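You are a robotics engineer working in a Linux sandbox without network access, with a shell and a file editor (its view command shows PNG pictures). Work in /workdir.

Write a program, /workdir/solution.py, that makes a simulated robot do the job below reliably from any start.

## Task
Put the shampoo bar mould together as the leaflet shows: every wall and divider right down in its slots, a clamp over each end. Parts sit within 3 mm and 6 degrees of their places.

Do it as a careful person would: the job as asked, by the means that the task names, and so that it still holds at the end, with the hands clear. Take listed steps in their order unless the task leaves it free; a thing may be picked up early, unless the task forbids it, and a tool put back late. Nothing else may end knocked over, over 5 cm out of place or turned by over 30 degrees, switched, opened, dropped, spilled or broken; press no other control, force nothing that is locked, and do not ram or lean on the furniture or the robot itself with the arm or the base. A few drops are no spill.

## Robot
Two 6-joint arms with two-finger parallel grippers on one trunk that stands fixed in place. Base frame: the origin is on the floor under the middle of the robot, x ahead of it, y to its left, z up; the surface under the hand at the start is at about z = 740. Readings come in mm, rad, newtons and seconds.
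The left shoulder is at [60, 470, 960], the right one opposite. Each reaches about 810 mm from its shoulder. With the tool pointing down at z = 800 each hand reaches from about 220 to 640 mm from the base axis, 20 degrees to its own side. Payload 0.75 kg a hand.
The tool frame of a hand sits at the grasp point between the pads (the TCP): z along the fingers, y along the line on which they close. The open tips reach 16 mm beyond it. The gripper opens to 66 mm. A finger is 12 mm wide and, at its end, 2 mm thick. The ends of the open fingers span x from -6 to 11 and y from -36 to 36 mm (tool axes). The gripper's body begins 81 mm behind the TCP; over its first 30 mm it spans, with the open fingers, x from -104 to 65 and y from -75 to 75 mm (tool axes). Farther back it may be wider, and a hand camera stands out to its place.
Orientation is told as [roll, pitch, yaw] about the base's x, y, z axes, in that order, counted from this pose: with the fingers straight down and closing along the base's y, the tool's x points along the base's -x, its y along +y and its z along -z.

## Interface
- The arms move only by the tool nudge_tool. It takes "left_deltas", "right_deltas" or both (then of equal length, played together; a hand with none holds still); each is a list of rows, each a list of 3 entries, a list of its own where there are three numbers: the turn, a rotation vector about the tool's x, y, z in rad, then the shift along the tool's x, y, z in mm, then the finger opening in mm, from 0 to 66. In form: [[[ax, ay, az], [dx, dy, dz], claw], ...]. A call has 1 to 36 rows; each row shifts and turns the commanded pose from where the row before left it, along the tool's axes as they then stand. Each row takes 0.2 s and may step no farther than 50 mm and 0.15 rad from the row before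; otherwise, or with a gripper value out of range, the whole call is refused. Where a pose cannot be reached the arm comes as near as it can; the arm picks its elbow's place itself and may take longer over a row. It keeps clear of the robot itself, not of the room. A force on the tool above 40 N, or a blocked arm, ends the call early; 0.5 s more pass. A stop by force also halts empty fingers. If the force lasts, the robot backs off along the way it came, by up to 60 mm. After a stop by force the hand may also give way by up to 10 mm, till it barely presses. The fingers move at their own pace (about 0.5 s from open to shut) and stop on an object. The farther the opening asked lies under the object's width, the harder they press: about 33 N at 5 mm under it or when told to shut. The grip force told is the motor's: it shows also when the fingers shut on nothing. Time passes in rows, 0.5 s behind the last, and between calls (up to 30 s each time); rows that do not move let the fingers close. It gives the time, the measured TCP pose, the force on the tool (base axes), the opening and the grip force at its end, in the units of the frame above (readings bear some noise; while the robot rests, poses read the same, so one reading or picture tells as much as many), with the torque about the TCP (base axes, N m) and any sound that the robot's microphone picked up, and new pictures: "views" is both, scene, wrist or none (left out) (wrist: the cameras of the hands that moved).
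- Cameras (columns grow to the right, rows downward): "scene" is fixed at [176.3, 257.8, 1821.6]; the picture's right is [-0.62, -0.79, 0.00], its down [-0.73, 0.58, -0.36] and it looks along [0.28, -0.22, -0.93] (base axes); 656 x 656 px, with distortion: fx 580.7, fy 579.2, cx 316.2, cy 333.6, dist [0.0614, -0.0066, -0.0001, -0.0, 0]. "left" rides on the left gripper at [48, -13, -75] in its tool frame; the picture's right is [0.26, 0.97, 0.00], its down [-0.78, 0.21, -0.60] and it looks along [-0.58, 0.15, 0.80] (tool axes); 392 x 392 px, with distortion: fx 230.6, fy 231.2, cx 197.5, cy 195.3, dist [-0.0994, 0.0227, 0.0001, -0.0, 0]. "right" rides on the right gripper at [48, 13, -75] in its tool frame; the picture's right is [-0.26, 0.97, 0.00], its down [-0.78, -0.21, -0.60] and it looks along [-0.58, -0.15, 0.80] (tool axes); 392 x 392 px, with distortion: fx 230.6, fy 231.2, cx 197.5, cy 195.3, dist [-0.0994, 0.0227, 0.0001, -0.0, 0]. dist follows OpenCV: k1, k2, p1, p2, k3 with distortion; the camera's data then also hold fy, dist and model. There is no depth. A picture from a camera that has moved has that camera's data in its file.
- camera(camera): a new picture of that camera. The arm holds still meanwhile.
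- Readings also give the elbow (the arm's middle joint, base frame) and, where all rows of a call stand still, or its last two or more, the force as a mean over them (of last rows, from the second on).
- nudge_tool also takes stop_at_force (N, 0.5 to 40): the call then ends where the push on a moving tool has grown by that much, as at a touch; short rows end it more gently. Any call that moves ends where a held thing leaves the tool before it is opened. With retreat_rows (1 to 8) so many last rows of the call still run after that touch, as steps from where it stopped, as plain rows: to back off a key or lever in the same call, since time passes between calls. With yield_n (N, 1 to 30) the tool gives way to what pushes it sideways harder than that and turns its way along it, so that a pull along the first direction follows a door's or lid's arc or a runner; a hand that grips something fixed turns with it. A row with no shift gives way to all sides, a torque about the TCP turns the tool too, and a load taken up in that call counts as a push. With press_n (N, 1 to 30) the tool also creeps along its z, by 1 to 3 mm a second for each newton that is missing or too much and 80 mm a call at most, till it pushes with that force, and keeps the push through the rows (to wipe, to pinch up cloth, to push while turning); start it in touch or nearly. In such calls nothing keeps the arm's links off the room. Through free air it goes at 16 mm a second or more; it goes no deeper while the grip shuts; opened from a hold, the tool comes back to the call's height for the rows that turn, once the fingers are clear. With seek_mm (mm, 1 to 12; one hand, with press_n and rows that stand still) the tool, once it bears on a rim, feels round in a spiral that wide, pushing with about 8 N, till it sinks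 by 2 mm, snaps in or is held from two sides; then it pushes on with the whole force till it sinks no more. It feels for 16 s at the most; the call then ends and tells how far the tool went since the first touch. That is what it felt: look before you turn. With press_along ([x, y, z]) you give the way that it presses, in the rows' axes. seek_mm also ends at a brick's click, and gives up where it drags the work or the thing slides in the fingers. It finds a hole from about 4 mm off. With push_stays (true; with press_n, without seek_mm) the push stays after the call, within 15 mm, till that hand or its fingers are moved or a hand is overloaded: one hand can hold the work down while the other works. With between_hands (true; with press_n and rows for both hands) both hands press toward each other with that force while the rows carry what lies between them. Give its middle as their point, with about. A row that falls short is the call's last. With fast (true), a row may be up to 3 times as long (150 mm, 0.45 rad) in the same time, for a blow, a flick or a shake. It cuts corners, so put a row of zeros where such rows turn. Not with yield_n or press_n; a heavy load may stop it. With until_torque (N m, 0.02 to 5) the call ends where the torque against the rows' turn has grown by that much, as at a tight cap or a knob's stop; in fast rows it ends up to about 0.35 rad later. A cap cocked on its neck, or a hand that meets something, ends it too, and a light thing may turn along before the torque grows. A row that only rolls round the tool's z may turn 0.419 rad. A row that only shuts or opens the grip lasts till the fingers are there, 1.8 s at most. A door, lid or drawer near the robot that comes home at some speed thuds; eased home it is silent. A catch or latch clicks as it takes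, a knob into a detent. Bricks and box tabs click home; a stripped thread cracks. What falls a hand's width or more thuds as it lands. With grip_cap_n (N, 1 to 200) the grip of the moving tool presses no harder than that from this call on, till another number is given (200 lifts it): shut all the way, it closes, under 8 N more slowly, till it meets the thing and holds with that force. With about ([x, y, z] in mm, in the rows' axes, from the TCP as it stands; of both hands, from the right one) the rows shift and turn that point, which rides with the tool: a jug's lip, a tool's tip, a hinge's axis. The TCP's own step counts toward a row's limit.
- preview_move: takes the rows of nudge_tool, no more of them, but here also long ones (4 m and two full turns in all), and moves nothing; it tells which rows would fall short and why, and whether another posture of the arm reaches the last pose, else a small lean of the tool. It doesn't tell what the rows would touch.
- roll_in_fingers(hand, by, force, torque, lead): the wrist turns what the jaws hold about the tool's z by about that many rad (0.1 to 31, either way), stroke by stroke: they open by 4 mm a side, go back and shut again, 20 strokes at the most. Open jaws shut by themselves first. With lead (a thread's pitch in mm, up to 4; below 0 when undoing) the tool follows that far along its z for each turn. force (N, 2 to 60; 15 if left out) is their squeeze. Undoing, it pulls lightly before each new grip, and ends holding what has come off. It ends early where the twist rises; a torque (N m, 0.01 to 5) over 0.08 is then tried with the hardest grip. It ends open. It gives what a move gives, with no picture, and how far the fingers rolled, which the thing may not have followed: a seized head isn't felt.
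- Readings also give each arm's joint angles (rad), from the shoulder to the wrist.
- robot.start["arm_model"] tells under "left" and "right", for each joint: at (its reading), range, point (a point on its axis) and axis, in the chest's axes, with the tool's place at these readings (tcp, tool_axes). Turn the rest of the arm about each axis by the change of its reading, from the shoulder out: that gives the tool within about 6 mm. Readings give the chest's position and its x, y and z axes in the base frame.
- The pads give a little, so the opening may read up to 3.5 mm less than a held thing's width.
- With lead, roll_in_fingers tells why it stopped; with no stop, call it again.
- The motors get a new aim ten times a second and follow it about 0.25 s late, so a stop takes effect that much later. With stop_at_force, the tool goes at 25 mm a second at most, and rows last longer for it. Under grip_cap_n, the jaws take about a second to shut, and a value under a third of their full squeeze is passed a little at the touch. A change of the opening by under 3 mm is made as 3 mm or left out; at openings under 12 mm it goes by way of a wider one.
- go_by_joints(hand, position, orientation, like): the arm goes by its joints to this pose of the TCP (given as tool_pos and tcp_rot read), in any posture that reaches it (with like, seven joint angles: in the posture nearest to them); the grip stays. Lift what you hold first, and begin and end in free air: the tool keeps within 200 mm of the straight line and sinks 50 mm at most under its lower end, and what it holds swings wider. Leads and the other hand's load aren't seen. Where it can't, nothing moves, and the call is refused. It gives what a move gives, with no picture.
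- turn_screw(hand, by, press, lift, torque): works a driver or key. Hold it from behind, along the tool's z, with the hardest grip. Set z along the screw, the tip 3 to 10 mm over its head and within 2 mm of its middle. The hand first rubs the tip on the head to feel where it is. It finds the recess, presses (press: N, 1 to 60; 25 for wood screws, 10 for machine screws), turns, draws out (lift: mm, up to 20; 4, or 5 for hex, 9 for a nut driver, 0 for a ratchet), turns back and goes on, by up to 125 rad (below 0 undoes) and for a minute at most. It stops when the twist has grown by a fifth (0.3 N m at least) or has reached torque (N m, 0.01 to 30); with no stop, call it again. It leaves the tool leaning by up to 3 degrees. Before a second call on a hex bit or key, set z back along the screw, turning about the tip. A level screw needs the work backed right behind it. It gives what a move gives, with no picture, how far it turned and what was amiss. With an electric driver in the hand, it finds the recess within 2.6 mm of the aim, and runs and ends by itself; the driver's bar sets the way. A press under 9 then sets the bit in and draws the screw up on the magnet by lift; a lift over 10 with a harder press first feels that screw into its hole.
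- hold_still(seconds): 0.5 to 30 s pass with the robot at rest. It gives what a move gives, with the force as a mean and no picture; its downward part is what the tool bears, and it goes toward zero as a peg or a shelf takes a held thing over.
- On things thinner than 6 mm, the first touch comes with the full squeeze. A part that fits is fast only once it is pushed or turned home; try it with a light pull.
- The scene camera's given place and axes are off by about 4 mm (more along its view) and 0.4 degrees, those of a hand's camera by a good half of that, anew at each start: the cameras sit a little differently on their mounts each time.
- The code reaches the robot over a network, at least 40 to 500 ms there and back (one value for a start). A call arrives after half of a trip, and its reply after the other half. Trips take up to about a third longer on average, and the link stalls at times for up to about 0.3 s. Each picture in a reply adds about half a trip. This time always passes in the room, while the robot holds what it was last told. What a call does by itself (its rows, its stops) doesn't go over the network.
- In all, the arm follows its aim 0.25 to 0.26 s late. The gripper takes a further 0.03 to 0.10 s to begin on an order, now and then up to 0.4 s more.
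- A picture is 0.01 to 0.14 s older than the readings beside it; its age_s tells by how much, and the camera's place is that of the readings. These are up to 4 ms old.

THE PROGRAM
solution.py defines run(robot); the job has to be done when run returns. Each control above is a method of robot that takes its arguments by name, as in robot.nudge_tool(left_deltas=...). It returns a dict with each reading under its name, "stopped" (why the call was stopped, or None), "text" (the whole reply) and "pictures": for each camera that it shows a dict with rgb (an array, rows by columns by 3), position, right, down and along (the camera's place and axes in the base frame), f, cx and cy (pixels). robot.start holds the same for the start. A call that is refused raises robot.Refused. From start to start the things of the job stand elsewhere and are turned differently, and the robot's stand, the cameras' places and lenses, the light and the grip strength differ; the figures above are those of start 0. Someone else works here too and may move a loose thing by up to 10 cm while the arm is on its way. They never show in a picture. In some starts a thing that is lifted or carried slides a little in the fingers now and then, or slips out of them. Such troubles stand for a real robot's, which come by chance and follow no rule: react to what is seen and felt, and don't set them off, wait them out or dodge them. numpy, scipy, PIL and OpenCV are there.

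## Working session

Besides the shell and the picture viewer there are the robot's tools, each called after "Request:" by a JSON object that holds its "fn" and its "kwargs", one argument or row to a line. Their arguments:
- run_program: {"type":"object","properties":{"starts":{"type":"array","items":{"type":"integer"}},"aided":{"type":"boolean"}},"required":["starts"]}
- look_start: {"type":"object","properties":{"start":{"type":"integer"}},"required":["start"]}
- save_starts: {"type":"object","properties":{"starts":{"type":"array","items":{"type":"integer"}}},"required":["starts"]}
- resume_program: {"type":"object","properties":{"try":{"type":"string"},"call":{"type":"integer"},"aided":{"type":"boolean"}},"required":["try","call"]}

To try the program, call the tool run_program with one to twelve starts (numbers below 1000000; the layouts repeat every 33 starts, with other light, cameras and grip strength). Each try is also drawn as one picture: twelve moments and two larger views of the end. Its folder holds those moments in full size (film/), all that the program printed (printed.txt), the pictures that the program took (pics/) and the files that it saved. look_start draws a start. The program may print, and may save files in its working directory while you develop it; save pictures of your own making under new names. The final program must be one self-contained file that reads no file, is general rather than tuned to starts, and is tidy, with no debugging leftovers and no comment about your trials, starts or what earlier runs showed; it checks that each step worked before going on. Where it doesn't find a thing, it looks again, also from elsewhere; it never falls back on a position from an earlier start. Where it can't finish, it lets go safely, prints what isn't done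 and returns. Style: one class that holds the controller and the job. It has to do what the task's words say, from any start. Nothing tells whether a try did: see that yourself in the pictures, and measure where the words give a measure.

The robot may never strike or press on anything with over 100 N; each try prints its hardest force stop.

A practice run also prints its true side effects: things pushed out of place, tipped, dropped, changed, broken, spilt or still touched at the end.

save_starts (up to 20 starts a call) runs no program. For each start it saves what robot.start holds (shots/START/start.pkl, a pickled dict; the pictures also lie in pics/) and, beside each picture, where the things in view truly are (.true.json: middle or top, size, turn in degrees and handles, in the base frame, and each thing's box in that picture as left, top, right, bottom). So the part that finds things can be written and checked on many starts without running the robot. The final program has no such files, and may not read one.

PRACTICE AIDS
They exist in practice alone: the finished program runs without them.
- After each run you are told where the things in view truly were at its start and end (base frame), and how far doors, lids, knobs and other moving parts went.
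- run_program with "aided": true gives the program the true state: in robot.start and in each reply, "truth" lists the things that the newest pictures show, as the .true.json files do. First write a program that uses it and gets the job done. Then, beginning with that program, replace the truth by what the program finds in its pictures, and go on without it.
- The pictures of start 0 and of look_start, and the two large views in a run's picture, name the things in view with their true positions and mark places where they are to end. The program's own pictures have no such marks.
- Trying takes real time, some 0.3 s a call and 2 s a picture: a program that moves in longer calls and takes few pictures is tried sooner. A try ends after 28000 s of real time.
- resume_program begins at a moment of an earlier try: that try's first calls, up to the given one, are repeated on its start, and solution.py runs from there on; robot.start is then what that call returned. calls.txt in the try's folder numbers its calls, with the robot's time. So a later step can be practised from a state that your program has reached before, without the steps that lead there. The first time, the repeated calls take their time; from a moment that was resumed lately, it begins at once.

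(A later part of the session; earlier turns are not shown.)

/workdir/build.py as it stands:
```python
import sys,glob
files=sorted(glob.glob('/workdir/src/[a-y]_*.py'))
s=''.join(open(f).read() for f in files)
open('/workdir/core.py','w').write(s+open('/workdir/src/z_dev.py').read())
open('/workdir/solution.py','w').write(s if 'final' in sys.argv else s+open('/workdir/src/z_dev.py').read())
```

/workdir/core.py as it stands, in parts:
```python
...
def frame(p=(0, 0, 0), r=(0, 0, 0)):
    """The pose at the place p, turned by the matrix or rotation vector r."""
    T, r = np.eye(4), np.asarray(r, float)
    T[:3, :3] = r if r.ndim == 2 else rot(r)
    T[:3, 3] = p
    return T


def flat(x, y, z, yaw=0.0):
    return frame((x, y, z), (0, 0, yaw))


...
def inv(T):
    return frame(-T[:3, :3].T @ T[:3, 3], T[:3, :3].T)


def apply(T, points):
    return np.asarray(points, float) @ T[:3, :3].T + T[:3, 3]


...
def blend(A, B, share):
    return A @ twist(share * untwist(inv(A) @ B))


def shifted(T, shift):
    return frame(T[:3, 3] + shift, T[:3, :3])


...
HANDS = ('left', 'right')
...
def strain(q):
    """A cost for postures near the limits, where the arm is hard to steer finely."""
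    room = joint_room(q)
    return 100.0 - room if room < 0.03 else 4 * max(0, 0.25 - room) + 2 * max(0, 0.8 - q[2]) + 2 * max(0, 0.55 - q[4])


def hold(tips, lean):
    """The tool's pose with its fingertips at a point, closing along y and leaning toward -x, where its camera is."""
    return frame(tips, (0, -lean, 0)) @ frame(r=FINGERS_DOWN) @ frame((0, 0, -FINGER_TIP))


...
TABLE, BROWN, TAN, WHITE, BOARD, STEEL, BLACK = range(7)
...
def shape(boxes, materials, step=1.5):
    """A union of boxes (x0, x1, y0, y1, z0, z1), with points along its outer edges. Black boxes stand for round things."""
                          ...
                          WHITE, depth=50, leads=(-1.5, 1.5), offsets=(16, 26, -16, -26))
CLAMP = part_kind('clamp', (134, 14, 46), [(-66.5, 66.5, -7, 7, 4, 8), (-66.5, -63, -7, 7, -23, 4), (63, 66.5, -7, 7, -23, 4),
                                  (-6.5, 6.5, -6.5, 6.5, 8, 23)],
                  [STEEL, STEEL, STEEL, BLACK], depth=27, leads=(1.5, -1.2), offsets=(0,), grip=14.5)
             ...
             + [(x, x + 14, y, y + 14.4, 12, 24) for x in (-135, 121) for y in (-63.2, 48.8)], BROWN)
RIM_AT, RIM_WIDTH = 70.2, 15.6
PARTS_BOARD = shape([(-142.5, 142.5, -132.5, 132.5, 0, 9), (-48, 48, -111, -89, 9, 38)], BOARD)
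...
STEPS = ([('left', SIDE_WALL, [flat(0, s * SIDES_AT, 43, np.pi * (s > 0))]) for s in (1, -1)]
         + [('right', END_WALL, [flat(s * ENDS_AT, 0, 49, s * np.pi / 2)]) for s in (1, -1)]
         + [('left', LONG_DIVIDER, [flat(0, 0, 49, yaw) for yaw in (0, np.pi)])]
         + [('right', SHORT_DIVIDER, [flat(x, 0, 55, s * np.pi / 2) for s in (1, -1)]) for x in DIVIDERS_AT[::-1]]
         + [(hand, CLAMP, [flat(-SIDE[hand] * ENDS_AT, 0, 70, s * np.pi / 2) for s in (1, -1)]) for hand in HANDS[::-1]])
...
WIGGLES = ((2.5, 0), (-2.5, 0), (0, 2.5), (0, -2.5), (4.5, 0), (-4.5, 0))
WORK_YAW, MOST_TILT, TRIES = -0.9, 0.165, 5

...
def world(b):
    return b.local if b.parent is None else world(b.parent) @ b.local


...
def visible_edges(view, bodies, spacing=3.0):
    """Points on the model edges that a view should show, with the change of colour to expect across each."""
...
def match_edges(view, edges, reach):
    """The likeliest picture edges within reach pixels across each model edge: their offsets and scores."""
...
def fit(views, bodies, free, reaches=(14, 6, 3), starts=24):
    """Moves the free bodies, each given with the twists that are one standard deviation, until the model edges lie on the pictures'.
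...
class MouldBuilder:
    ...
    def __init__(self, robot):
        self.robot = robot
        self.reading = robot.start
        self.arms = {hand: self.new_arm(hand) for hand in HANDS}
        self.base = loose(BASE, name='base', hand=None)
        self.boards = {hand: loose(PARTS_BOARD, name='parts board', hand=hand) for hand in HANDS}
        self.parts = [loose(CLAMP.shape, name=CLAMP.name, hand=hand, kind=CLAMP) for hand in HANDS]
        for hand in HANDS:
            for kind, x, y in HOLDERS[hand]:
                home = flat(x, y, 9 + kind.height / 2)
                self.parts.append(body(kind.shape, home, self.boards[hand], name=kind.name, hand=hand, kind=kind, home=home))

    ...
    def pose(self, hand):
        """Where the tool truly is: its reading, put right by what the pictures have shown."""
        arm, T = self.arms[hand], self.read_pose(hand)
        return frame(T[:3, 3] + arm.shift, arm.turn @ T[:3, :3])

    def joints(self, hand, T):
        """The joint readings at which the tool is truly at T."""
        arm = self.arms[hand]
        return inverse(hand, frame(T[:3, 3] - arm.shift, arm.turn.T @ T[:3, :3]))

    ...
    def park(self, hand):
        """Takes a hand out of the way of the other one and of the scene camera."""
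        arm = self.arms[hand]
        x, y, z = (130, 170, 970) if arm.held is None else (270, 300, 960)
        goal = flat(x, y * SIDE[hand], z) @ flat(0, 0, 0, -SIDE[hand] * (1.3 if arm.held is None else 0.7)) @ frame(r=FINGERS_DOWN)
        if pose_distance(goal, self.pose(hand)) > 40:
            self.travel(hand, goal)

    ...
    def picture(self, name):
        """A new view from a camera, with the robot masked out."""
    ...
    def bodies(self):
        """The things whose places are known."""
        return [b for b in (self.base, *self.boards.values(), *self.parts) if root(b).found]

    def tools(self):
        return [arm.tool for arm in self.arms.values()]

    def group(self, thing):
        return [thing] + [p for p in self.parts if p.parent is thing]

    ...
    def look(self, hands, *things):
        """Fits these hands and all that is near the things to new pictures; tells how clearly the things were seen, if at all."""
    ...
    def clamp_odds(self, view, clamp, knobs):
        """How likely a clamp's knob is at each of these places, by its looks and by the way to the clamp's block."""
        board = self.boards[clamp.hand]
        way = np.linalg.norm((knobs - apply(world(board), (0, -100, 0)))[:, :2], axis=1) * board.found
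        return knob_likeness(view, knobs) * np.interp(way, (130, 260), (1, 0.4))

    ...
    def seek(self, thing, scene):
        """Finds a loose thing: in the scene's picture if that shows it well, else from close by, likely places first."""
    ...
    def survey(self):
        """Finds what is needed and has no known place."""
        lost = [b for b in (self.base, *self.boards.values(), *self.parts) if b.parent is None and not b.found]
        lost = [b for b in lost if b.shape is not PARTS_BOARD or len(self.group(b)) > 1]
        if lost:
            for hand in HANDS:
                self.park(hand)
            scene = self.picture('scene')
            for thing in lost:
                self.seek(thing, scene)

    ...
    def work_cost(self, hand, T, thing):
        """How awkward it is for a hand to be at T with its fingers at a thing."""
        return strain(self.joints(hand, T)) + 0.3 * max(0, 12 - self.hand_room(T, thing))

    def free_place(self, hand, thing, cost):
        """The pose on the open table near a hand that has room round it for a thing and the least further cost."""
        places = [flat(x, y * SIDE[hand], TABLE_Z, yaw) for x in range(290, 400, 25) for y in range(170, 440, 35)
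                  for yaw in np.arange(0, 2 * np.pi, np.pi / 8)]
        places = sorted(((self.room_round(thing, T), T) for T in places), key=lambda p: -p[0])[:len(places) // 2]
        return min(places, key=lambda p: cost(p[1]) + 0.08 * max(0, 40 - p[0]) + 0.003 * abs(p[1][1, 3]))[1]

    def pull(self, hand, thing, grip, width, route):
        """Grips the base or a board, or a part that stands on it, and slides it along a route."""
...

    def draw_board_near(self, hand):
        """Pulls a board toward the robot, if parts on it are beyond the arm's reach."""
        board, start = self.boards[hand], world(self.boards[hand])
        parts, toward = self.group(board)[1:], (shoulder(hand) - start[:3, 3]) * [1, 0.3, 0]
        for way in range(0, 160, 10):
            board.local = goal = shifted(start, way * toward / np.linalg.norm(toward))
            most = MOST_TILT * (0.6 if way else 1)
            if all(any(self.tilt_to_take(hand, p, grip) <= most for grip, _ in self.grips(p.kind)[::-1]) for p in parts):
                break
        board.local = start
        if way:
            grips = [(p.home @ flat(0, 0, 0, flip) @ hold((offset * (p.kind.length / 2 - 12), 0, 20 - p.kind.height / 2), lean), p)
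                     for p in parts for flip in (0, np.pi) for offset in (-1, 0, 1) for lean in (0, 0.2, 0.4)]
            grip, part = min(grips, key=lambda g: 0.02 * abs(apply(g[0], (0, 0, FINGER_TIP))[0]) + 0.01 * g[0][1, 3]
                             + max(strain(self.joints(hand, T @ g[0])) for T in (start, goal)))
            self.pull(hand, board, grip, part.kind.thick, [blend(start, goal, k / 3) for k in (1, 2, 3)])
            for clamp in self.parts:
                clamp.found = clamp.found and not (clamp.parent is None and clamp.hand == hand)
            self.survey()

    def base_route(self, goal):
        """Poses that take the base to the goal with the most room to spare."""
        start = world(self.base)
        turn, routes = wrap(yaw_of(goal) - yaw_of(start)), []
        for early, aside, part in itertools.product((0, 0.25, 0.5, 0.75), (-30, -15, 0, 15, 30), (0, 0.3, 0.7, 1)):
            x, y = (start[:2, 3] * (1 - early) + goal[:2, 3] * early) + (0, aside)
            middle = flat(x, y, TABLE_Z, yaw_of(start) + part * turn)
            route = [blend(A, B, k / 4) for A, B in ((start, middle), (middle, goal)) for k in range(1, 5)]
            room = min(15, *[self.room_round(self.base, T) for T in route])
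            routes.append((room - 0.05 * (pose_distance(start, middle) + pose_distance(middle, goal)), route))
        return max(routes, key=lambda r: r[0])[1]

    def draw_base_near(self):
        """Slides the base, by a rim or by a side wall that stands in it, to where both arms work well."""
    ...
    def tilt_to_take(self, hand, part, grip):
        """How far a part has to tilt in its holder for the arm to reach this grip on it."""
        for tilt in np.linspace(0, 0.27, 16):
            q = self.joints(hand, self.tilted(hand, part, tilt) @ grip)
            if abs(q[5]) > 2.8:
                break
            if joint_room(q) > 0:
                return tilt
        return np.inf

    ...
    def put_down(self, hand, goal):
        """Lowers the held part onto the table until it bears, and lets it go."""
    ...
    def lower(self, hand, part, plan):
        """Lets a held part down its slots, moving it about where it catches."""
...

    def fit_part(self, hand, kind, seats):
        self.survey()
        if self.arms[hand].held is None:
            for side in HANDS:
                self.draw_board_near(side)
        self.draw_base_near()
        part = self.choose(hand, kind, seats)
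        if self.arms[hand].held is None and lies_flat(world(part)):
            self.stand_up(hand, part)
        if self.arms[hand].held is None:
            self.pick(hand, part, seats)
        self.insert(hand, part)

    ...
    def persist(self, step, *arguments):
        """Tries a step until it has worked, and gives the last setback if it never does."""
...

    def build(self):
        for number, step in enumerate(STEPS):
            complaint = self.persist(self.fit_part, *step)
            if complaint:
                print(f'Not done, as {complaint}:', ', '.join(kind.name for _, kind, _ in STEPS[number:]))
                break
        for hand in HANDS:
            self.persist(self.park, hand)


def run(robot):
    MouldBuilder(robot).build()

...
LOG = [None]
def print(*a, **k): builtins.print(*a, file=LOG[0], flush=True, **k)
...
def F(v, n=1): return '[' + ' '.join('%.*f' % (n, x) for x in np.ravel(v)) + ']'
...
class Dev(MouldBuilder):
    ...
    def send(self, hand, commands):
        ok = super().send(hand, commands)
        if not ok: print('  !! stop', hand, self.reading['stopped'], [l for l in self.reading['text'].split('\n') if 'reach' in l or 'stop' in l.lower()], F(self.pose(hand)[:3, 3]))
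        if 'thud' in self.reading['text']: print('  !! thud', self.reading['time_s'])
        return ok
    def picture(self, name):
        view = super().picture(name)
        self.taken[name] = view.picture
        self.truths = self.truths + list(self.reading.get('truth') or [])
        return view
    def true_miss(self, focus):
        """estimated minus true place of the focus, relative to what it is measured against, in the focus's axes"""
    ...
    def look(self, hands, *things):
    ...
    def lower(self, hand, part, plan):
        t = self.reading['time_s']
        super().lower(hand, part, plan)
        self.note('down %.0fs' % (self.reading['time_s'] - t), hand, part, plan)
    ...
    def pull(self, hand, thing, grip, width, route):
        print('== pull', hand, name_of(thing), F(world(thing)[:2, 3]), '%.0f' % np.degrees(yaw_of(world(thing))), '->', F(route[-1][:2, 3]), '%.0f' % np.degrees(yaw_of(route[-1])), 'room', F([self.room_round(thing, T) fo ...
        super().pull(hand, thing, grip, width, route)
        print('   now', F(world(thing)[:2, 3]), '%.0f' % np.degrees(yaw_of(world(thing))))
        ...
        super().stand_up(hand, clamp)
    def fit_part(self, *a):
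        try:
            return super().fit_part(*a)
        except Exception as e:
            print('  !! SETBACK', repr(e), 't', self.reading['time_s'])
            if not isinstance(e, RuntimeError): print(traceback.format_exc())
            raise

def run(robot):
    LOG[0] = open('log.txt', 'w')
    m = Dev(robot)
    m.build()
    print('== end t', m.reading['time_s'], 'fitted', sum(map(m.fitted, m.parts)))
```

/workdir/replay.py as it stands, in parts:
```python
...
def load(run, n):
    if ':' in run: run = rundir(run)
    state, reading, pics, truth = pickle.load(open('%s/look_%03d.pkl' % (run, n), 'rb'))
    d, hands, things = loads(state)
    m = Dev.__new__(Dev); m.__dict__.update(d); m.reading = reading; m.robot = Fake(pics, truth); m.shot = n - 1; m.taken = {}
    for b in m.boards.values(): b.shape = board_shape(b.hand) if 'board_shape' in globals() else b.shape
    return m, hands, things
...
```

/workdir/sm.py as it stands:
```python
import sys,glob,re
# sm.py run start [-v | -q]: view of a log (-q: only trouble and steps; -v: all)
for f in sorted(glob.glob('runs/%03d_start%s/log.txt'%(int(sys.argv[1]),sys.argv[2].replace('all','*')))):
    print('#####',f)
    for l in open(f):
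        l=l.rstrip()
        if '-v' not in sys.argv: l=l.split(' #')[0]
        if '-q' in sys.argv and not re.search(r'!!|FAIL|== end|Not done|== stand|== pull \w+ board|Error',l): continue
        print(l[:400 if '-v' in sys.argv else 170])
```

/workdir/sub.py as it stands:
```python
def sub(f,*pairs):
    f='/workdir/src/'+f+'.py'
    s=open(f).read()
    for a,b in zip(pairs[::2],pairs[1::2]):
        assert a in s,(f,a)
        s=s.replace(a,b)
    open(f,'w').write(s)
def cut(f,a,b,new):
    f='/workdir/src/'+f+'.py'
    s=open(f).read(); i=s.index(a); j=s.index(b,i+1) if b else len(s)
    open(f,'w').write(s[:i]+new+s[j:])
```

```bash
cd /workdir && python replay.py 19:10 160z 161lz 161rz 166lz 166rz 168z 171lz 171rz 172rz| cut -c1-200
```

```text
    L160 clamp 0.90 abs [5.4 -0.0 1.9] dyaw 0 tilt 0 # base 57/92 board 188/199 *clamp 174/188 end 82/112 short 54/69 0.2s right jump [0.6 1.9 4.5] [-1.5 0.6 1.2] q [0.32 0.37 1.79 0.37 0.97 -1.42]
    L161 clamp 0.76 rel [0.1 -1.9 -7.9] # base 28/43 *clamp 213/276 side 216/237 side 68/69 long 212/223 end 104/116 short 199/203 short 210/222 short 79/82 1.3s left jump [0.1 -0.1 -0.0] [0.0 -0.1 -0
    L161 clamp 0.76 rel [0.1 -1.9 -7.9] # base 28/43 *clamp 213/276 side 216/237 side 68/69 long 212/223 end 104/116 short 199/203 short 210/222 short 79/82 1.3s left jump [0.1 -0.1 -0.0] [0.0 -0.1 -0
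    L166 clamp 0.88 rel [-0.0 -0.4 -1.7] # base 96/104 *clamp 246/273 side 202/223 side 74/76 long 190/208 end 3/4 short 183/195 short 207/217 short 62/63 1.2s left jump [0.1 -0.1 -0.2] [0.0 0.0 -0.0]
    L166 clamp 0.88 rel [-0.0 -0.4 -1.7] # base 96/104 *clamp 246/273 side 202/223 side 74/76 long 190/208 end 3/4 short 183/195 short 207/217 short 62/63 1.3s left jump [0.1 -0.1 -0.2] [0.0 0.0 -0.0]
    L168 clamp 0.84 abs [-1.7 0.8 -0.9] dyaw -0 tilt 4 # board 224/287 *clamp 163/189 0.2s left jump [-1.2 -1.0 -2.0] [0.6 -1.3 0.6] q [0.24 0.00 2.36 -0.10 0.55 0.09]
    L171 clamp 0.91 rel [3.0 -0.3 -1.3] # base 81/84 *clamp 206/221 side 178/196 side 182/197 long 280/297 end 70/74 short 33/35 short 103/104 short 136/140 short 195/204 0.7s right jump [0.3 0.1 0.1]
    L171 clamp 0.91 rel [3.0 -0.3 -1.3] # base 81/84 *clamp 206/221 side 178/196 side 182/197 long 280/297 end 70/74 short 33/35 short 103/104 short 136/140 short 195/204 0.7s right jump [0.3 0.1 0.1]
    L172 clamp 0.88 rel [2.6 -0.4 -1.5] # base 80/84 *clamp 253/283 side 176/184 side 246/265 long 289/310 end 6/10 short 47/51 short 117/119 short 152/158 short 208/218 1.6s right jump [-0.2 0.0 -0.1
```

View /workdir/v/m.png

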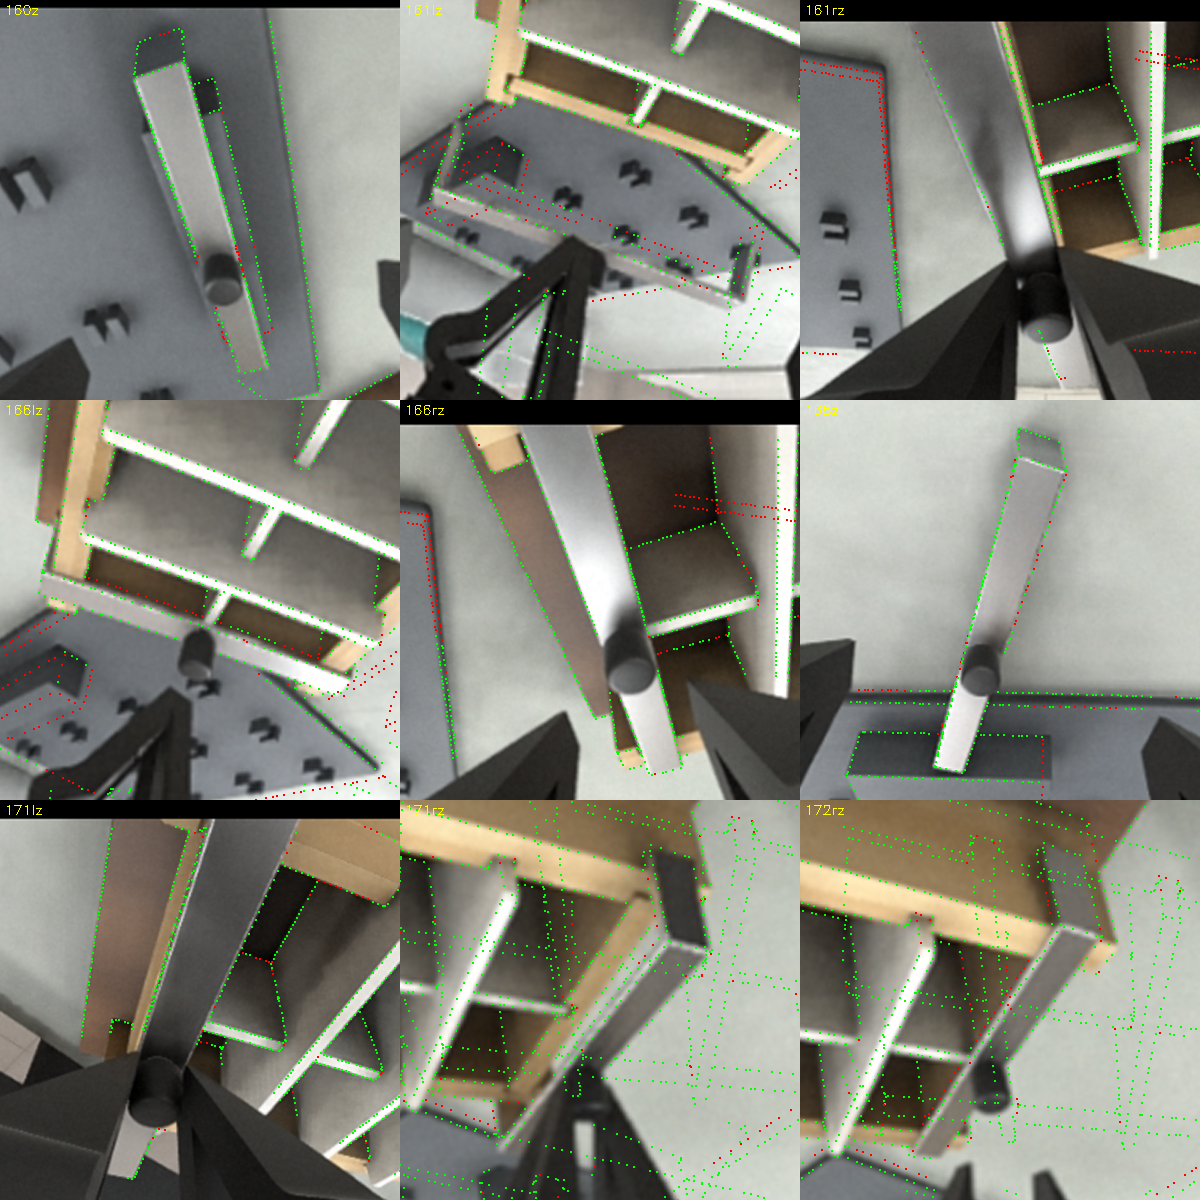

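```bash
cd /workdir && cat > t9.py <<'E'
from replay import *
import core, builtins
core.LOG[0]=open('/dev/null','w')
looks=[('19:10',n) for n in (160,163,164,165,166,168,169,170,171,172)]+[('19:1',n) for n in (83,84,86,87,89)]
S=[]
for r,n in looks:
    m,hands,things=load(r,n); m.look(hands,*things)
    S.append((m,hands,things[0],[m.picture(h) for h in hands],things[0].local))
def ev(top=8,bot=4,inn=63,out=66.5,w=7,low=-23):
    sh=shape([(-out,out,-w,w,bot,top),(-out,-inn,-w,w,low,bot),(inn,out,-w,w,low,bot),(-6.5,6.5,-6.5,6.5,top,23)],[STEEL,STEEL,STEEL,BLACK])
    tot=0;res=[]
    for m,hands,c,views,T in S:
        c.shape=sh;c.local=T
        fit(views,m.bodies()+m.tools(),[(c,np.diag([2,1,2,.01,.02,.01]))],(6,3,3))
        sc=0;cnt=0
        for v in views:
            e=visible_edges(v,m.bodies()+m.tools()); o,s=match_edges(v,e,3)
            k=e.owner==[i for i,b in enumerate(m.bodies()) if b is c][0]
            sc+=((np.tanh(4*s)*np.exp(-.5*(o/.7)**2)).max(1)*e.weight)[k].sum();cnt+=e.weight[k].sum()
        tot+=sc/cnt;res.append(m.true_miss(c)[4:].split(']')[0]+']')
    return tot/len(S),res
for kw in [{},dict(top=7),dict(top=6.5),dict(top=6),dict(top=7,out=66),dict(top=7,out=67),dict(top=7,out=67,inn=64),dict(top=7,inn=63.5),dict(top=7,inn=62.5),dict(top=7,w=6.5),dict(top=7,w=7.5),dict(top=7,low=-22),dict(top=7,low=-24),dict(top=7,low=-25)]:
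    t,r=ev(**kw); builtins.print(kw,'%.3f'%t,*[r[i] for i in (0,3,4,8,9)])
E
python t9.py
```

```text
{} 0.661 [5.3 -0.3 2.8] [-0.9 -0.2 -1.5] [0.0 -0.4 -1.7] [3.0 -0.3 -1.3] [2.6 -0.4 -1.4]
{'top': 7} 0.708 [5.3 -0.3 3.6] [-0.8 -0.2 -0.4] [0.0 -0.3 -0.5] [2.7 -0.3 -0.4] [2.4 -0.4 -0.5]
{'top': 6.5} 0.714 [5.3 -0.3 4.1] [-0.8 -0.1 0.3] [-0.0 -0.4 0.1] [2.6 -0.4 0.0] [2.3 -0.4 -0.1]
{'top': 6} 0.704 [5.3 -0.3 4.4] [-0.8 -0.1 0.8] [-0.2 -0.4 0.6] [2.5 -0.4 0.4] [2.2 -0.4 0.2]
{'top': 7, 'out': 66} 0.711 [5.3 -0.8 4.1] [-1.1 -0.0 -0.2] [-0.4 -0.3 -0.4] [2.2 -0.3 -0.3] [1.9 -0.4 -0.3]
{'top': 7, 'out': 67} 0.687 [5.3 0.2 3.4] [-0.8 -0.3 -0.4] [0.3 -0.3 -0.5] [3.1 -0.3 -0.4] [2.9 -0.4 -0.4]
{'top': 7, 'out': 67, 'inn': 64} 0.691 [5.3 0.2 3.4] [-0.4 -0.2 -0.3] [0.5 -0.4 -0.5] [3.2 -0.3 -0.4] [2.9 -0.4 -0.6]
{'top': 7, 'inn': 63.5} 0.705 [5.3 -0.3 3.6] [-0.8 -0.2 -0.2] [0.1 -0.4 -0.4] [2.7 -0.3 -0.3] [2.4 -0.4 -0.5]
{'top': 7, 'inn': 62.5} 0.693 [5.3 -0.3 3.8] [-0.9 -0.2 -0.4] [-0.2 -0.4 -0.5] [2.6 -0.3 -0.4] [2.4 -0.4 -0.4]
{'top': 7, 'w': 6.5} 0.683 [4.8 -1.5 7.0] [-0.7 -0.7 -0.4] [0.1 -0.0 0.3] [2.5 -0.4 -0.1] [2.2 -0.2 0.3]
{'top': 7, 'w': 7.5} 0.643 [5.8 1.8 -1.0] [-0.9 -0.5 -0.8] [0.0 -0.7 -0.9] [3.1 -0.6 -2.2] [2.3 -0.4 -0.8]
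{'top': 7, 'low': -22} 0.709 [5.3 -0.4 3.7] [-0.8 -0.1 -0.3] [-0.0 -0.3 -0.4] [2.5 -0.3 -0.4] [2.3 -0.4 -0.6]
{'top': 7, 'low': -24} 0.692 [5.3 -0.2 3.6] [-0.8 -0.2 -0.3] [0.0 -0.3 -0.5] [2.9 -0.3 -0.3] [2.6 -0.4 -0.4]
{'top': 7, 'low': -25} 0.688 [5.3 -0.0 3.4] [-0.9 -0.2 -0.4] [0.0 -0.4 -0.5] [2.7 -0.3 -0.3] [3.0 -0.4 -0.3]
```

```bash
cd /workdir && python - <<'E'
from sub import *
sub('c_parts', '''[(-66.5, 66.5, -7, 7, 4, 8), (-66.5, -63, -7, 7, -23, 4), (63, 66.5, -7, 7, -23, 4),
                                  (-6.5, 6.5, -6.5, 6.5, 8, 23)]''', '''[(-66.2, 66.2, -7, 7, 3.9, 6.7), (-66.2, -63.2, -7, 7, -22.8, 3.9),
                                           (63.2, 66.2, -7, 7, -22.8, 3.9), (-6.5, 6.5, -6.5, 6.5, 6.7, 23)]''',
 "RIM_AT, RIM_WIDTH = 70.2, 15.6", "RIM_AT, RIM_WIDTH, BLOCK_AT, BLOCK_WIDTH = 70.2, 15.6, -100, 22",
 "WORK_YAW, MOST_TILT, TRIES = -0.9, 0.165, 5", "WORK_YAW, TRIES = -0.9, 5\n# How far a part may have to tilt in its holder for an arm to reach it: with ease, as a rule, and at the most.\nEASY_TILT, FAIR_TILT, MOST_TILT = 0.1, 0.165, 0.27")
sub('e_motion', "name='parts board', hand=hand)", "name='parts board', hand=hand, drawn=np.zeros(3))")
sub('f_find', "apply(world(board), (0, -100, 0))", "apply(world(board), (0, BLOCK_AT, 0))")
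sub('g_job', '''    def draw_board_near(self, hand):
        """Pulls a board toward the robot, if parts on it are beyond the arm's reach."""''', '''    def draw_board_near(self, hand, limit):
        """Pulls a board toward the robot, if a part on it would have to tilt beyond the limit to be reached."""''',
"            most = MOST_TILT * (0.6 if way else 1)\n", "            most = EASY_TILT if way else limit\n",
'''[blend(start, goal, k / 3) for k in (1, 2, 3)])
            for clamp in self.parts:
                clamp.found = clamp.found and not (clamp.parent is None and clamp.hand == hand)
            self.survey()
''', '''[blend(start, goal, k / 3) for k in (1, 2, 3)])
            board.drawn += (world(board) - start)[:3, 3]
            for clamp in self.parts:
                clamp.found = clamp.found and not (clamp.parent is None and clamp.hand == hand)
            self.survey()

    def put_board_back(self, hand):
        """Slides a board that has been drawn near back to its place, by its block."""
        board = self.boards[hand]
        if np.linalg.norm(board.drawn) > 30:
            board.found or self.seek(board, self.picture('scene'))
            start = world(board)
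            goal = shifted(start, -board.drawn)
            grip = min((flat(0, BLOCK_AT, 0, flip) @ hold((0, 0, 18), lean) for flip in (0, np.pi) for lean in (0, 0.2)),
                       key=lambda g: max(strain(self.joints(hand, T @ g)) for T in (start, goal)))
            self.pull(hand, board, grip, BLOCK_WIDTH, [blend(start, goal, k / 3) for k in (1, 2, 3)])
            board.drawn += (world(board) - start)[:3, 3]
''',
"np.linspace(0, 0.27, 16)", "np.linspace(0, MOST_TILT, 16)",
'''        self.survey()
        if self.arms[hand].held is None:
            for side in HANDS:
                self.draw_board_near(side)
        self.draw_base_near()
''', '''        self.survey()
        if self.arms[hand].held is None:
            self.draw_board_near(hand, MOST_TILT)
        self.draw_base_near()
''',
'''    def fit_part(self, hand''', '''    def make_room(self):
        self.survey()
        for hand in HANDS:
            self.draw_board_near(hand, FAIR_TILT)

    def fit_part(self, hand''')
cut('g_job', "    def build(self):", "def run(robot)", '''    def clear_away(self, hand):
        """Puts down what a hand still holds, and leaves the hand clear of the bench."""
        part = self.arms[hand].held
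        if part is not None:
            standing = frame(-part.kind.foot)
            place = self.free_place(hand, part, lambda T: self.work_cost(hand, T @ standing @ inv(part.local), part))
            self.put_down(hand, place @ standing)
        self.park(hand)

    def build(self):
        self.persist(self.make_room)
        for number, step in enumerate(STEPS):
            complaint = self.persist(self.fit_part, *step)
            if complaint:
                print(f'Not done, as {complaint}:', ', '.join(kind.name for _, kind, _ in STEPS[number:]))
                break
        for step, hand in itertools.product((self.clear_away, self.put_board_back, self.park), HANDS):
            self.persist(step, hand)


''')
sub('g_job', "            board.found or self.seek(board, self.picture('scene'))\n", "            self.survey()\n")
sub('f_find', "if b.shape is not PARTS_BOARD or len(self.group(b)) > 1]", "if b.shape is not PARTS_BOARD or len(self.group(b)) > 1 or b.drawn.any()]")
sub('z_dev', '''    def fit_part(self, *a):
        try:
            return super().fit_part(*a)
        except Exception as e:
            print('  !! SETBACK', repr(e), 't', self.reading['time_s'])
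            if not isinstance(e, RuntimeError): print(traceback.format_exc())
            raise
''', '''    def persist(self, step, *a):
        def logged(*a):
            try:
                return step(*a)
            except Exception as e:
                print('  !! SETBACK', step.__name__, repr(e), 't', self.reading['time_s'])
                if not isinstance(e, RuntimeError): print(traceback.format_exc())
                raise
        return super().persist(logged, *a)
''',
"""print('  !! stop', hand, self.reading['stopped'], [l for l in self.reading['text'].split('\\n') if 'reach' in l or 'stop' in l.lower()], F(self.pose(hand)[:3, 3]))""",
"""print('  !! stop', hand, F(self.pose(hand)[:3, 3], 0), 't', self.reading['time_s'], str(self.reading['stopped']).split('(the read')[0][-50:], [l[-75:] for l in self.reading['text'].split('\\n') if 'reach' in l])""")
E
python build.py; python -c "import core"
```

```text
(no output)
```

Request:
{"fn": "run_program", "kwargs": {
  "starts": [1,9,18,10,3,19],
  "aided": true
}}

```text
start 1: the program ran to its end; ended at 926 s after 619 calls; force stops 0; side effects: none; picture: runs/020_start1/film.png
truly, at the start (base frame, mm): mould base middle [528.0, 16.0, 752.0], turned 168.0 degrees; mould side middle [523.0, 293.0, 780.0], turned -91.0 degrees; mould end middle [655.0, -263.0, 774.0], turned -90.0 degrees; mould clamp middle [370.0, -315.0, 747.0], turned 112.0 degrees; mould side middle [588.0, 293.0, 780.0], turned -91.0 degrees; mould end middle [655.0, -407.0, 774.0], turned -90.0 degrees; mould clamp middle [392.0, 353.0, 767.0], turned -152.0 degrees; long divider middle [658.0, 292.0, 774.0], turned -91.0 degrees; short divider middle [520.0, -263.0, 780.0], turned -90.0 degrees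; short divider middle [520.0, -407.0, 780.0], turned -90.0 degrees; short divider middle [585.0, -263.0, 780.0], turned -90.0 degrees; short divider middle [585.0, -407.0, 780.0], turned -90.0 degrees; parts board middle [555.0, -335.0, 759.0], turned -90.0 degrees; teal t-shirt middle [556.0, -618.0, 776.0], its own corners (two of the hem, then the upper outer ends) [[569.0, -700.0, 746.0], [552.0, -631.0, 745.0], [660.0, -571.0, 745.0], [481.0, -675.0, 745.0]], the middle of its top edge [581.0, -540.0, 750.0], 19% lying open; laundry tub middle [565.0, -626.0, 782.0], turned -90.0 degrees
truly, at the end (base frame, mm): mould base middle [348.0, -6.0, 752.0], turned 122.0 degrees; mould side middle [395.0, 24.0, 783.0], turned 122.0 degrees; mould end middle [292.0, 83.0, 789.0], turned -148.0 degrees; mould clamp middle [370.0, -315.0, 747.0], turned 112.0 degrees; mould side middle [300.0, -35.0, 783.0], turned -58.0 degrees; mould end middle [404.0, -94.0, 789.0], turned 32.0 degrees; mould clamp middle [392.0, 353.0, 767.0], turned -152.0 degrees; long divider middle [283.0, 198.0, 765.0], turned -135.0 degrees; short divider middle [523.0, -263.0, 780.0], turned -90.0 degrees; short divider middle [523.0, -407.0, 780.0], turned -90.0 degrees; short divider middle [588.0, -263.0, 780.0], turned -90.0 degrees; short divider middle [588.0, -407.0, 780.0], turned -90.0 degrees

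start 9: the program ran to its end; ended at 836 s after 511 calls; force stops 0; side effects: none; picture: runs/020_start9/film.png
truly, at the start (base frame, mm): mould base middle [525.0, -40.0, 752.0], turned -167.0 degrees; mould side middle [490.0, 254.0, 780.0], turned -78.0 degrees; mould end middle [655.0, -261.0, 774.0], turned -91.0 degrees; mould clamp middle [409.0, -358.0, 754.0], turned 135.0 degrees; mould side middle [554.0, 267.0, 780.0], turned -78.0 degrees; mould end middle [652.0, -405.0, 774.0], turned -91.0 degrees; mould clamp middle [346.0, 275.0, 767.0], turned -35.0 degrees; long divider middle [623.0, 281.0, 774.0], turned -78.0 degrees; short divider middle [520.0, -258.0, 780.0], turned -91.0 degrees; short divider middle [517.0, -402.0, 780.0], turned -91.0 degrees; short divider middle [585.0, -259.0, 780.0], turned -91.0 degrees; short divider middle [582.0, -403.0, 780.0], turned -91.0 degrees; parts board middle [553.0, -331.0, 759.0], turned -91.0 degrees; parts board middle [525.0, 261.0, 759.0], turned -78.0 degrees
truly, at the end (base frame, mm): mould base middle [385.0, 5.0, 752.0], turned 137.0 degrees; mould side middle [422.0, 46.0, 783.0], turned 138.0 degrees; mould end middle [307.0, 76.0, 789.0], turned -132.0 degrees; mould clamp middle [461.0, -66.0, 810.0], turned 48.0 degrees; mould side middle [347.0, -36.0, 783.0], turned -43.0 degrees; mould end middle [462.0, -66.0, 789.0], turned 48.0 degrees; mould clamp middle [307.0, 76.0, 810.0], turned -132.0 degrees; long divider middle [384.0, 6.0, 789.0], turned -42.0 degrees; short divider middle [429.0, -35.0, 795.0], turned 47.0 degrees; short divider middle [399.0, -8.0, 795.0], turned 47.0 degrees; short divider middle [370.0, 19.0, 795.0], turned -133.0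 degrees; short divider middle [340.0, 46.0, 795.0], turned 47.0 degrees

start 18: the program ran to its end; ended at 940 s after 655 calls; force stops 13, the hardest at 48 N; side effects: none; picture: runs/020_start18/film.png
truly, at the start (base frame, mm): mould base middle [515.0, -44.0, 752.0], turned 28.0 degrees; mould side middle [504.0, 263.0, 780.0], turned -97.0 degrees; mould end middle [649.0, -268.0, 774.0], turned -89.0 degrees; mould clamp middle [374.0, -386.0, 763.0], turned -82.0 degrees; mould side middle [569.0, 256.0, 780.0], turned -97.0 degrees; mould end middle [652.0, -412.0, 774.0], turned -89.0 degrees; mould clamp middle [457.0, 379.0, 756.0], turned 119.0 degrees; long divider middle [639.0, 248.0, 774.0], turned -97.0 degrees; short divider middle [514.0, -270.0, 780.0], turned -89.0 degrees; short divider middle [517.0, -414.0, 780.0], turned -89.0 degrees; short divider middle [579.0, -269.0, 780.0], turned -89.0 degrees; short divider middle [582.0, -413.0, 780.0], turned -89.0 degrees; parts board middle [551.0, -342.0, 759.0], turned -89.0 degrees; parts board middle [539.0, 259.0, 759.0], turned -97.0 degrees
truly, at the end (base frame, mm): mould base middle [364.0, -4.0, 752.0], turned -50.0 degrees; mould side middle [408.0, 31.0, 783.0], turned 130.0 degrees; mould end middle [297.0, 77.0, 789.0], turned -140.0 degrees; mould clamp middle [432.0, -85.0, 810.0], turned -140.0 degrees; mould side middle [321.0, -40.0, 783.0], turned -50.0 degrees; mould clamp middle [457.0, 379.0, 756.0], turned 119.0 degrees; long divider middle [365.0, -4.0, 789.0], turned -50.0 degrees; short divider middle [403.0, -50.0, 795.0], turned 40.0 degrees; short divider middle [377.0, -19.0, 795.0], turned 40.0 degrees; short divider middle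 [352.0, 12.0, 795.0], turned 40.0 degrees; short divider middle [326.0, 42.0, 795.0], turned 40.0 degrees

start 10: the program ran to its end; ended at 752 s after 392 calls; force stops 0; side effects: none; picture: runs/020_start10/film.png
truly, at the start (base frame, mm): mould base middle [528.0, 114.0, 752.0], turned -7.0 degrees; mould side middle [552.0, 383.0, 780.0], turned -86.0 degrees; mould end middle [705.0, -163.0, 774.0], turned -90.0 degrees; mould clamp middle [505.0, -235.0, 774.0], turned -90.0 degrees; mould side middle [617.0, 387.0, 780.0], turned -86.0 degrees; mould end middle [705.0, -307.0, 774.0], turned -90.0 degrees; mould clamp middle [407.0, 393.0, 767.0], turned -13.0 degrees; long divider middle [687.0, 392.0, 774.0], turned -86.0 degrees; short divider middle [570.0, -163.0, 780.0], turned -90.0 degrees; short divider middle [570.0, -307.0, 780.0], turned -90.0 degrees; short divider middle [635.0, -163.0, 780.0], turned -90.0 degrees; short divider middle [635.0, -307.0, 780.0], turned -90.0 degrees; parts board middle [605.0, -235.0, 759.0], turned -90.0 degrees
truly, at the end (base frame, mm): mould base middle [366.0, 63.0, 752.0], turned -53.0 degrees; mould side middle [411.0, 97.0, 783.0], turned 127.0 degrees; mould end middle [304.0, 148.0, 789.0], turned -143.0 degrees; mould clamp middle [509.0, -233.0, 774.0], turned -88.0 degrees; mould side middle [321.0, 29.0, 783.0], turned -53.0 degrees; mould end middle [430.0, -21.0, 789.0], turned 37.0 degrees; mould clamp middle [407.0, 394.0, 767.0], turned -13.0 degrees; long divider middle [367.0, 63.0, 789.0], turned -53.0 degrees; short divider middle [574.0, -160.0, 780.0], turned -88.0 degrees; short divider middle [576.0, -302.0, 780.0], turned -88.0 degrees; short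 divider middle [630.0, -157.0, 780.0], turned -88.0 degrees; short divider middle [636.0, -300.0, 780.0], turned -88.0 degrees

start 3: the program ran to its end; ended at 1071 s after 587 calls; force stops 0; side effects: none; picture: runs/020_start3/film.png
truly, at the start (base frame, mm): mould base middle [569.0, 19.0, 752.0], turned -89.0 degrees; mould side middle [499.0, 324.0, 780.0], turned -93.0 degrees; mould end middle [655.0, -213.0, 774.0], turned -90.0 degrees; mould clamp middle [429.0, -314.0, 772.0], turned -12.0 degrees; mould side middle [564.0, 321.0, 780.0], turned -93.0 degrees; mould end middle [655.0, -357.0, 774.0], turned -90.0 degrees; mould clamp middle [412.0, 319.0, 773.0], turned -103.0 degrees; long divider middle [634.0, 317.0, 774.0], turned -93.0 degrees; short divider middle [520.0, -213.0, 780.0], turned -90.0 degrees; short divider middle [520.0, -357.0, 780.0], turned -90.0 degrees; short divider middle [585.0, -213.0, 780.0], turned -90.0 degrees; short divider middle [585.0, -357.0, 780.0], turned -90.0 degrees; parts board middle [555.0, -285.0, 759.0], turned -90.0 degrees
truly, at the end (base frame, mm): mould base middle [340.0, 7.0, 752.0], turned -60.0 degrees; mould side middle [389.0, 36.0, 783.0], turned 120.0 degrees; mould end middle [288.0, 99.0, 789.0], turned -150.0 degrees; mould clamp middle [427.0, -313.0, 772.0], turned -13.0 degrees; mould side middle [292.0, -21.0, 783.0], turned -60.0 degrees; mould end middle [394.0, -83.0, 789.0], turned 30.0 degrees; mould clamp middle [411.0, 319.0, 773.0], turned -103.0 degrees; long divider middle [341.0, 8.0, 789.0], turned -60.0 degrees; short divider middle [371.0, -44.0, 795.0], turned 30.0 degrees; short divider middle [351.0, -9.0, 795.0], turned 30.0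 degrees; short divider middle [331.0, 25.0, 795.0], turned -150.0 degrees; short divider middle [310.0, 60.0, 795.0], turned 30.0 degrees

start 19: the program ran to its end; ended at 833 s after 508 calls; force stops 0; side effects: none; picture: runs/020_start19/film.png
truly, at the start (base frame, mm): mould base middle [491.0, -4.0, 752.0], turned 161.0 degrees; mould side middle [520.0, 275.0, 780.0], turned -90.0 degrees; mould end middle [654.0, -277.0, 774.0], turned -93.0 degrees; mould clamp middle [421.0, -321.0, 771.0], turned 46.0 degrees; mould side middle [585.0, 275.0, 780.0], turned -90.0 degrees; mould end middle [646.0, -420.0, 774.0], turned -93.0 degrees; mould clamp middle [439.0, 324.0, 773.0], turned -36.0 degrees; long divider middle [655.0, 275.0, 774.0], turned -90.0 degrees; short divider middle [520.0, -269.0, 780.0], turned -93.0 degrees; short divider middle [512.0, -413.0, 780.0], turned -93.0 degrees; short divider middle [585.0, -273.0, 780.0], turned -93.0 degrees; short divider middle [576.0, -416.0, 780.0], turned -93.0 degrees; parts board middle [551.0, -343.0, 759.0], turned -93.0 degrees; parts board middle [555.0, 275.0, 759.0], turned -90.0 degrees; teal t-shirt middle [556.0, -618.0, 776.0], its own corners (two of the hem, then the upper outer ends) [[569.0, -700.0, 746.0], [552.0, -631.0, 745.0], [660.0, -571.0, 745.0], [481.0, -675.0, 745.0]], the middle of its top edge [581.0, -540.0, 750.0], 19% lying open; laundry tub middle [565.0, -626.0, 782.0], turned -90.0 degrees
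truly, at the end (base frame, mm): mould base middle [363.0, -2.0, 752.0], turned 119.0 degrees; mould side middle [412.0, 26.0, 783.0], turned 119.0 degrees; mould end middle [312.0, 90.0, 789.0], turned -150.0 degrees; mould clamp middle [415.0, -93.0, 810.0], turned 30.0 degrees; mould side middle [315.0, -30.0, 783.0], turned -61.0 degrees; mould end middle [415.0, -93.0, 789.0], turned 29.0 degrees; mould clamp middle [432.0, 329.0, 772.0], turned -34.0 degrees; long divider middle [364.0, -2.0, 789.0], turned -61.0 degrees; short divider middle [374.0, -19.0, 795.0], turned 30.0 degrees; short divider middle [354.0, 16.0, 795.0], turned 30.0 degrees; short divider middle [335.0, 51.0, 795.0], turned 30.0 degrees
```

```bash
cd /workdir && python sm.py 20 all -q | cut -c1-150 | awk '/#####/{n=0} {n++; if(n<=26) print}'
```

```text
##### runs/020_start1/log.txt
  !! NOT IN near [0.2 -0.7 3.2] far [0.3 -0.2 11.8] F [-2 1 3]
  !! NOT IN near [-0.2 1.2 1.1] far [0.1 -1.7 12.1] F [1 -1 4]
  !! NOT IN near [-0.5 1.1 1.2] far [-0.3 -1.5 10.6] F [-0 0 3]
  !! NOT IN near [-0.9 0.2 40.4] far [-0.7 -0.8 49.6] F [-2 2 6]
  !! NOT IN near [-1.2 -0.3 37.7] far [-0.8 -1.0 49.5] F [-1 1 6]
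  !! NOT IN near [-1.1 -0.0 39.3] far [-0.9 -0.4 49.1] F [-0 -1 5]
  !! NOT IN near [-0.7 -0.6 39.3] far [-0.4 -0.6 49.3] F [-0 0 4]
  !! NOT IN near [-1.7 0.0 39.0] far [-1.5 -0.2 49.0] F [-1 1 5]
  !! NOT IN near [0.1 -0.7 40.0] far [0.3 -3.3 48.8] F [-1 2 4]
  !! SETBACK fit_part RuntimeError('the long divider does not go into its slots') t 499.3
  !! NOT IN near [-0.2 -0.5 39.6] far [0.0 -1.3 49.4] F [-0 1 5]
  !! NOT IN near [-0.7 -0.7 39.2] far [-0.5 -0.6 49.2] F [-1 1 5]
  !! NOT IN near [-1.5 -0.8 39.5] far [-1.3 -0.5 49.2] F [-0 1 5]
  !! NOT IN near [0.2 -0.5 39.2] far [0.4 -0.3 49.3] F [-3 6 5]
  !! NOT IN near [0.2 -0.1 41.6] far [0.3 -1.7 49.5] F [1 0 5]
  !! NOT IN near [-0.4 -0.9 38.3] far [-0.1 -1.7 49.1] F [-2 4 5]
  !! SETBACK fit_part RuntimeError('the long divider does not go into its slots') t 598.9
  !! NOT IN near [-0.0 -0.8 40.0] far [0.2 -1.6 49.2] F [-1 4 5]
  !! NOT IN near [-1.8 -0.8 35.6] far [-1.4 -2.2 49.0] F [-4 6 4]
  !! NOT IN near [-1.2 -0.9 36.4] far [-0.8 -1.2 49.2] F [-3 4 5]
  !! NOT IN near [-0.0 -0.6 39.8] far [0.2 -0.9 49.6] F [-1 2 4]
  !! NOT IN near [-0.9 -0.7 37.9] far [-0.6 -0.6 49.8] F [0 1 6]
  !! NOT IN near [-1.0 -2.1 50.1] far [-1.0 -1.9 50.6] F [-3 6 7]
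  !! SETBACK fit_part RuntimeError('the long divider does not go into its slots') t 698.7
  !! NOT IN near [0.4 -0.5 41.1] far [0.6 -0.3 49.5] F [-0 0 6]
##### runs/020_start10/log.txt
== pull right board [604.8 -237.9] -91 -> [555.2 -244.2] -91 room [-57 -74 -90]
  !! SETBACK fit_part RuntimeError('the base is not in the fingers') t 128.8
  !! NOT IN near [-23.3 -1.3 14.1] far [-15.4 -0.6 54.6] F [4 7 2]
  !! sits not [-4.2 0.3 -0.9 -4.2 0.8 -1.6]
  !! SETBACK fit_part RuntimeError('the end wall does not sit right down') t 441.0
    L70 FAIL short 0.00 abs [2.5 0.1 0.0] dyaw -1 tilt 10
  !! SETBACK fit_part RuntimeError('the short divider is not where it was') t 569.1
    L73 FAIL short 0.00 abs [4.4 -0.5 0.0] dyaw 0 tilt 10
  !! SETBACK fit_part RuntimeError('the short divider is not where it was') t 599.2
    L76 FAIL short 0.00 abs [4.7 -0.3 0.0] dyaw 0 tilt 10
  !! SETBACK fit_part RuntimeError('the short divider is not where it was') t 629.1
    L79 FAIL short 0.00 abs [4.5 -0.3 0.0] dyaw 0 tilt 10
  !! SETBACK fit_part RuntimeError('the short divider is not where it was') t 658.3
    L82 FAIL short 0.00 abs [4.5 -0.3 0.0] dyaw 0 tilt 10
  !! SETBACK fit_part RuntimeError('the short divider is not where it was') t 687.4
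Not done, as the short divider is not where it was: short divider, short divider, short divider, short divider, clamp, clamp
== pull right board [556.1 -241.0] -89 -> [607.3 -235.6] -89 room [-27 -10 7]
== end t 751.8 fitted 5
##### runs/020_start18/log.txt
  !! NOT IN near [-0.3 0.3 36.6] far [0.1 -0.7 49.6] F [-2 6 3]
  !! NOT IN near [0.2 -0.8 39.9] far [0.4 -0.3 49.1] F [-1 2 4]
  !! NOT IN near [-0.5 -0.8 40.1] far [-0.3 -0.8 49.2] F [0 1 5]
  !! NOT IN near [-0.1 -0.9 40.0] far [0.1 -1.0 48.9] F [-1 2 4]
  !! NOT IN near [-0.3 -0.8 41.0] far [-0.1 -0.4 49.0] F [-0 0 5]
  !! NOT IN near [-0.0 -0.8 39.9] far [0.2 -1.9 49.1] F [-2 4 4]
  !! SETBACK fit_part RuntimeError('the long divider does not go into its slots') t 403.6
  !! NOT IN near [0.1 -0.7 36.3] far [0.5 -0.6 49.5] F [-3 6 4]
  !! NOT IN near [-0.3 -0.9 40.0] far [-0.1 -1.5 49.6] F [0 -0 4]
  !! NOT IN near [-2.0 -0.8 38.5] far [-1.8 0.2 49.0] F [-0 1 5]
  !! NOT IN near [-0.6 -0.8 35.6] far [-0.2 -1.2 49.2] F [1 -0 3]
  !! NOT IN near [0.1 0.0 39.7] far [0.4 -0.4 49.2] F [-2 4 4]
  !! NOT IN near [-2.1 -2.0 49.9] far [-2.1 -1.7 49.6] F [-3 6 10]
  !! SETBACK fit_part RuntimeError('the long divider does not go into its slots') t 477.7
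  !! NOT IN near [-0.7 -0.9 38.6] far [-0.4 -1.8 49.2] F [-1 2 5]
  !! NOT IN near [-0.6 -0.8 37.2] far [-0.2 -1.4 49.1] F [-2 4 4]
  !! NOT IN near [-0.7 -0.9 37.5] far [-0.4 -0.6 49.2] F [-0 1 5]
  !! NOT IN near [-0.2 -1.1 39.4] far [0.0 -1.6 49.1] F [0 2 5]
== stand up left
  !! stop left [505 403 805] t 805.3 ): the force on the tool passed its limit at 42 N  []
  !! stop left [507 403 805] t 810.0 ): the force on the tool passed its limit at 41 N  []
  !! SETBACK fit_part RuntimeError('the clamp is not in the fingers') t 811.2
== stand up left
  !! stop left [503 402 805] t 832.9 ): the force on the tool passed its limit at 44 N  []
  !! stop left [501 401 804] t 835.1 ): the force on the tool passed its limit at 40 N  []
##### runs/020_start19/log.txt
  !! SETBACK fit_part RuntimeError('the base is not in the fingers') t 98.8
  !! NOT IN near [-0.3 -1.2 39.0] far [-0.0 -2.1 49.8] F [0 -1 6]
  !! NOT IN near [-0.0 -1.3 40.7] far [0.2 -1.5 49.8] F [-0 1 5]
  !! NOT IN near [-1.1 -1.6 40.0] far [-0.9 -2.0 50.1] F [1 -1 6]
  !! NOT IN near [0.5 -1.2 39.4] far [0.8 -1.2 49.6] F [-2 3 5]
  !! SETBACK fit_part RuntimeError('the clamp is not in the fingers') t 756.5
  !! SETBACK fit_part RuntimeError('the clamp is not in the fingers') t 771.5
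  !! SETBACK fit_part RuntimeError('the clamp is not in the fingers') t 786.3
  !! SETBACK fit_part RuntimeError('the clamp is not in the fingers') t 800.9
  !! SETBACK fit_part RuntimeError('the clamp is not in the fingers') t 816.8
Not done, as the clamp is not in the fingers: clamp
== end t 832.4 fitted 10
##### runs/020_start3/log.txt
  !! stop left [261 58 776] t 91.9 None ["(row 8: the arm would meet the robot's body; short by 4.0 mm and 0.017 rad)"]
  !! stop left [259 56 776] t 93.5 None ["(row 1: the arm would meet the robot's body; short by 7.0 mm and 0.017 rad)"]
  !! NOT IN near [0.2 0.7 2.3] far [0.3 -0.8 10.4] F [0 1 3]
  !! sits not [-2.3 0.0 22.2 -2.4 1.1 25.4]
  !! SETBACK fit_part RuntimeError('the short divider does not sit right down') t 530.9
    L86 FAIL clamp 0.00 abs [25.0 -12.2 -7.3] dyaw 0 tilt 8
  !! SETBACK fit_part RuntimeError('the clamp is not where it was') t 713.3
  !! SETBACK fit_part RuntimeError('the clamp is not to be found') t 811.2
  !! SETBACK fit_part RuntimeError('the clamp is not to be found') t 889.0
  !! SETBACK fit_part RuntimeError('the clamp is not to be found') t 982.7
  !! SETBACK fit_part RuntimeError('the clamp is not to be found') t 1059.9
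Not done, as the clamp is not to be found: clamp, clamp
== end t 1071.3 fitted 9
##### runs/020_start9/log.txt
  !! NOT IN near [-2.8 -1.7 49.3] far [-2.7 -3.3 53.5] F [-1 -4 7]
  !! NOT IN near [-1.7 -1.6 49.5] far [-1.7 -3.4 50.6] F [1 1 7]
  !! NOT IN near [-0.3 0.2 38.5] far [0.1 2.4 50.1] F [-0 2 5]
  !! NOT IN near [0.0 -0.5 38.5] far [0.3 -0.6 48.6] F [1 -1 2]
== stand up right
== end t 836.0 fitted 11
```

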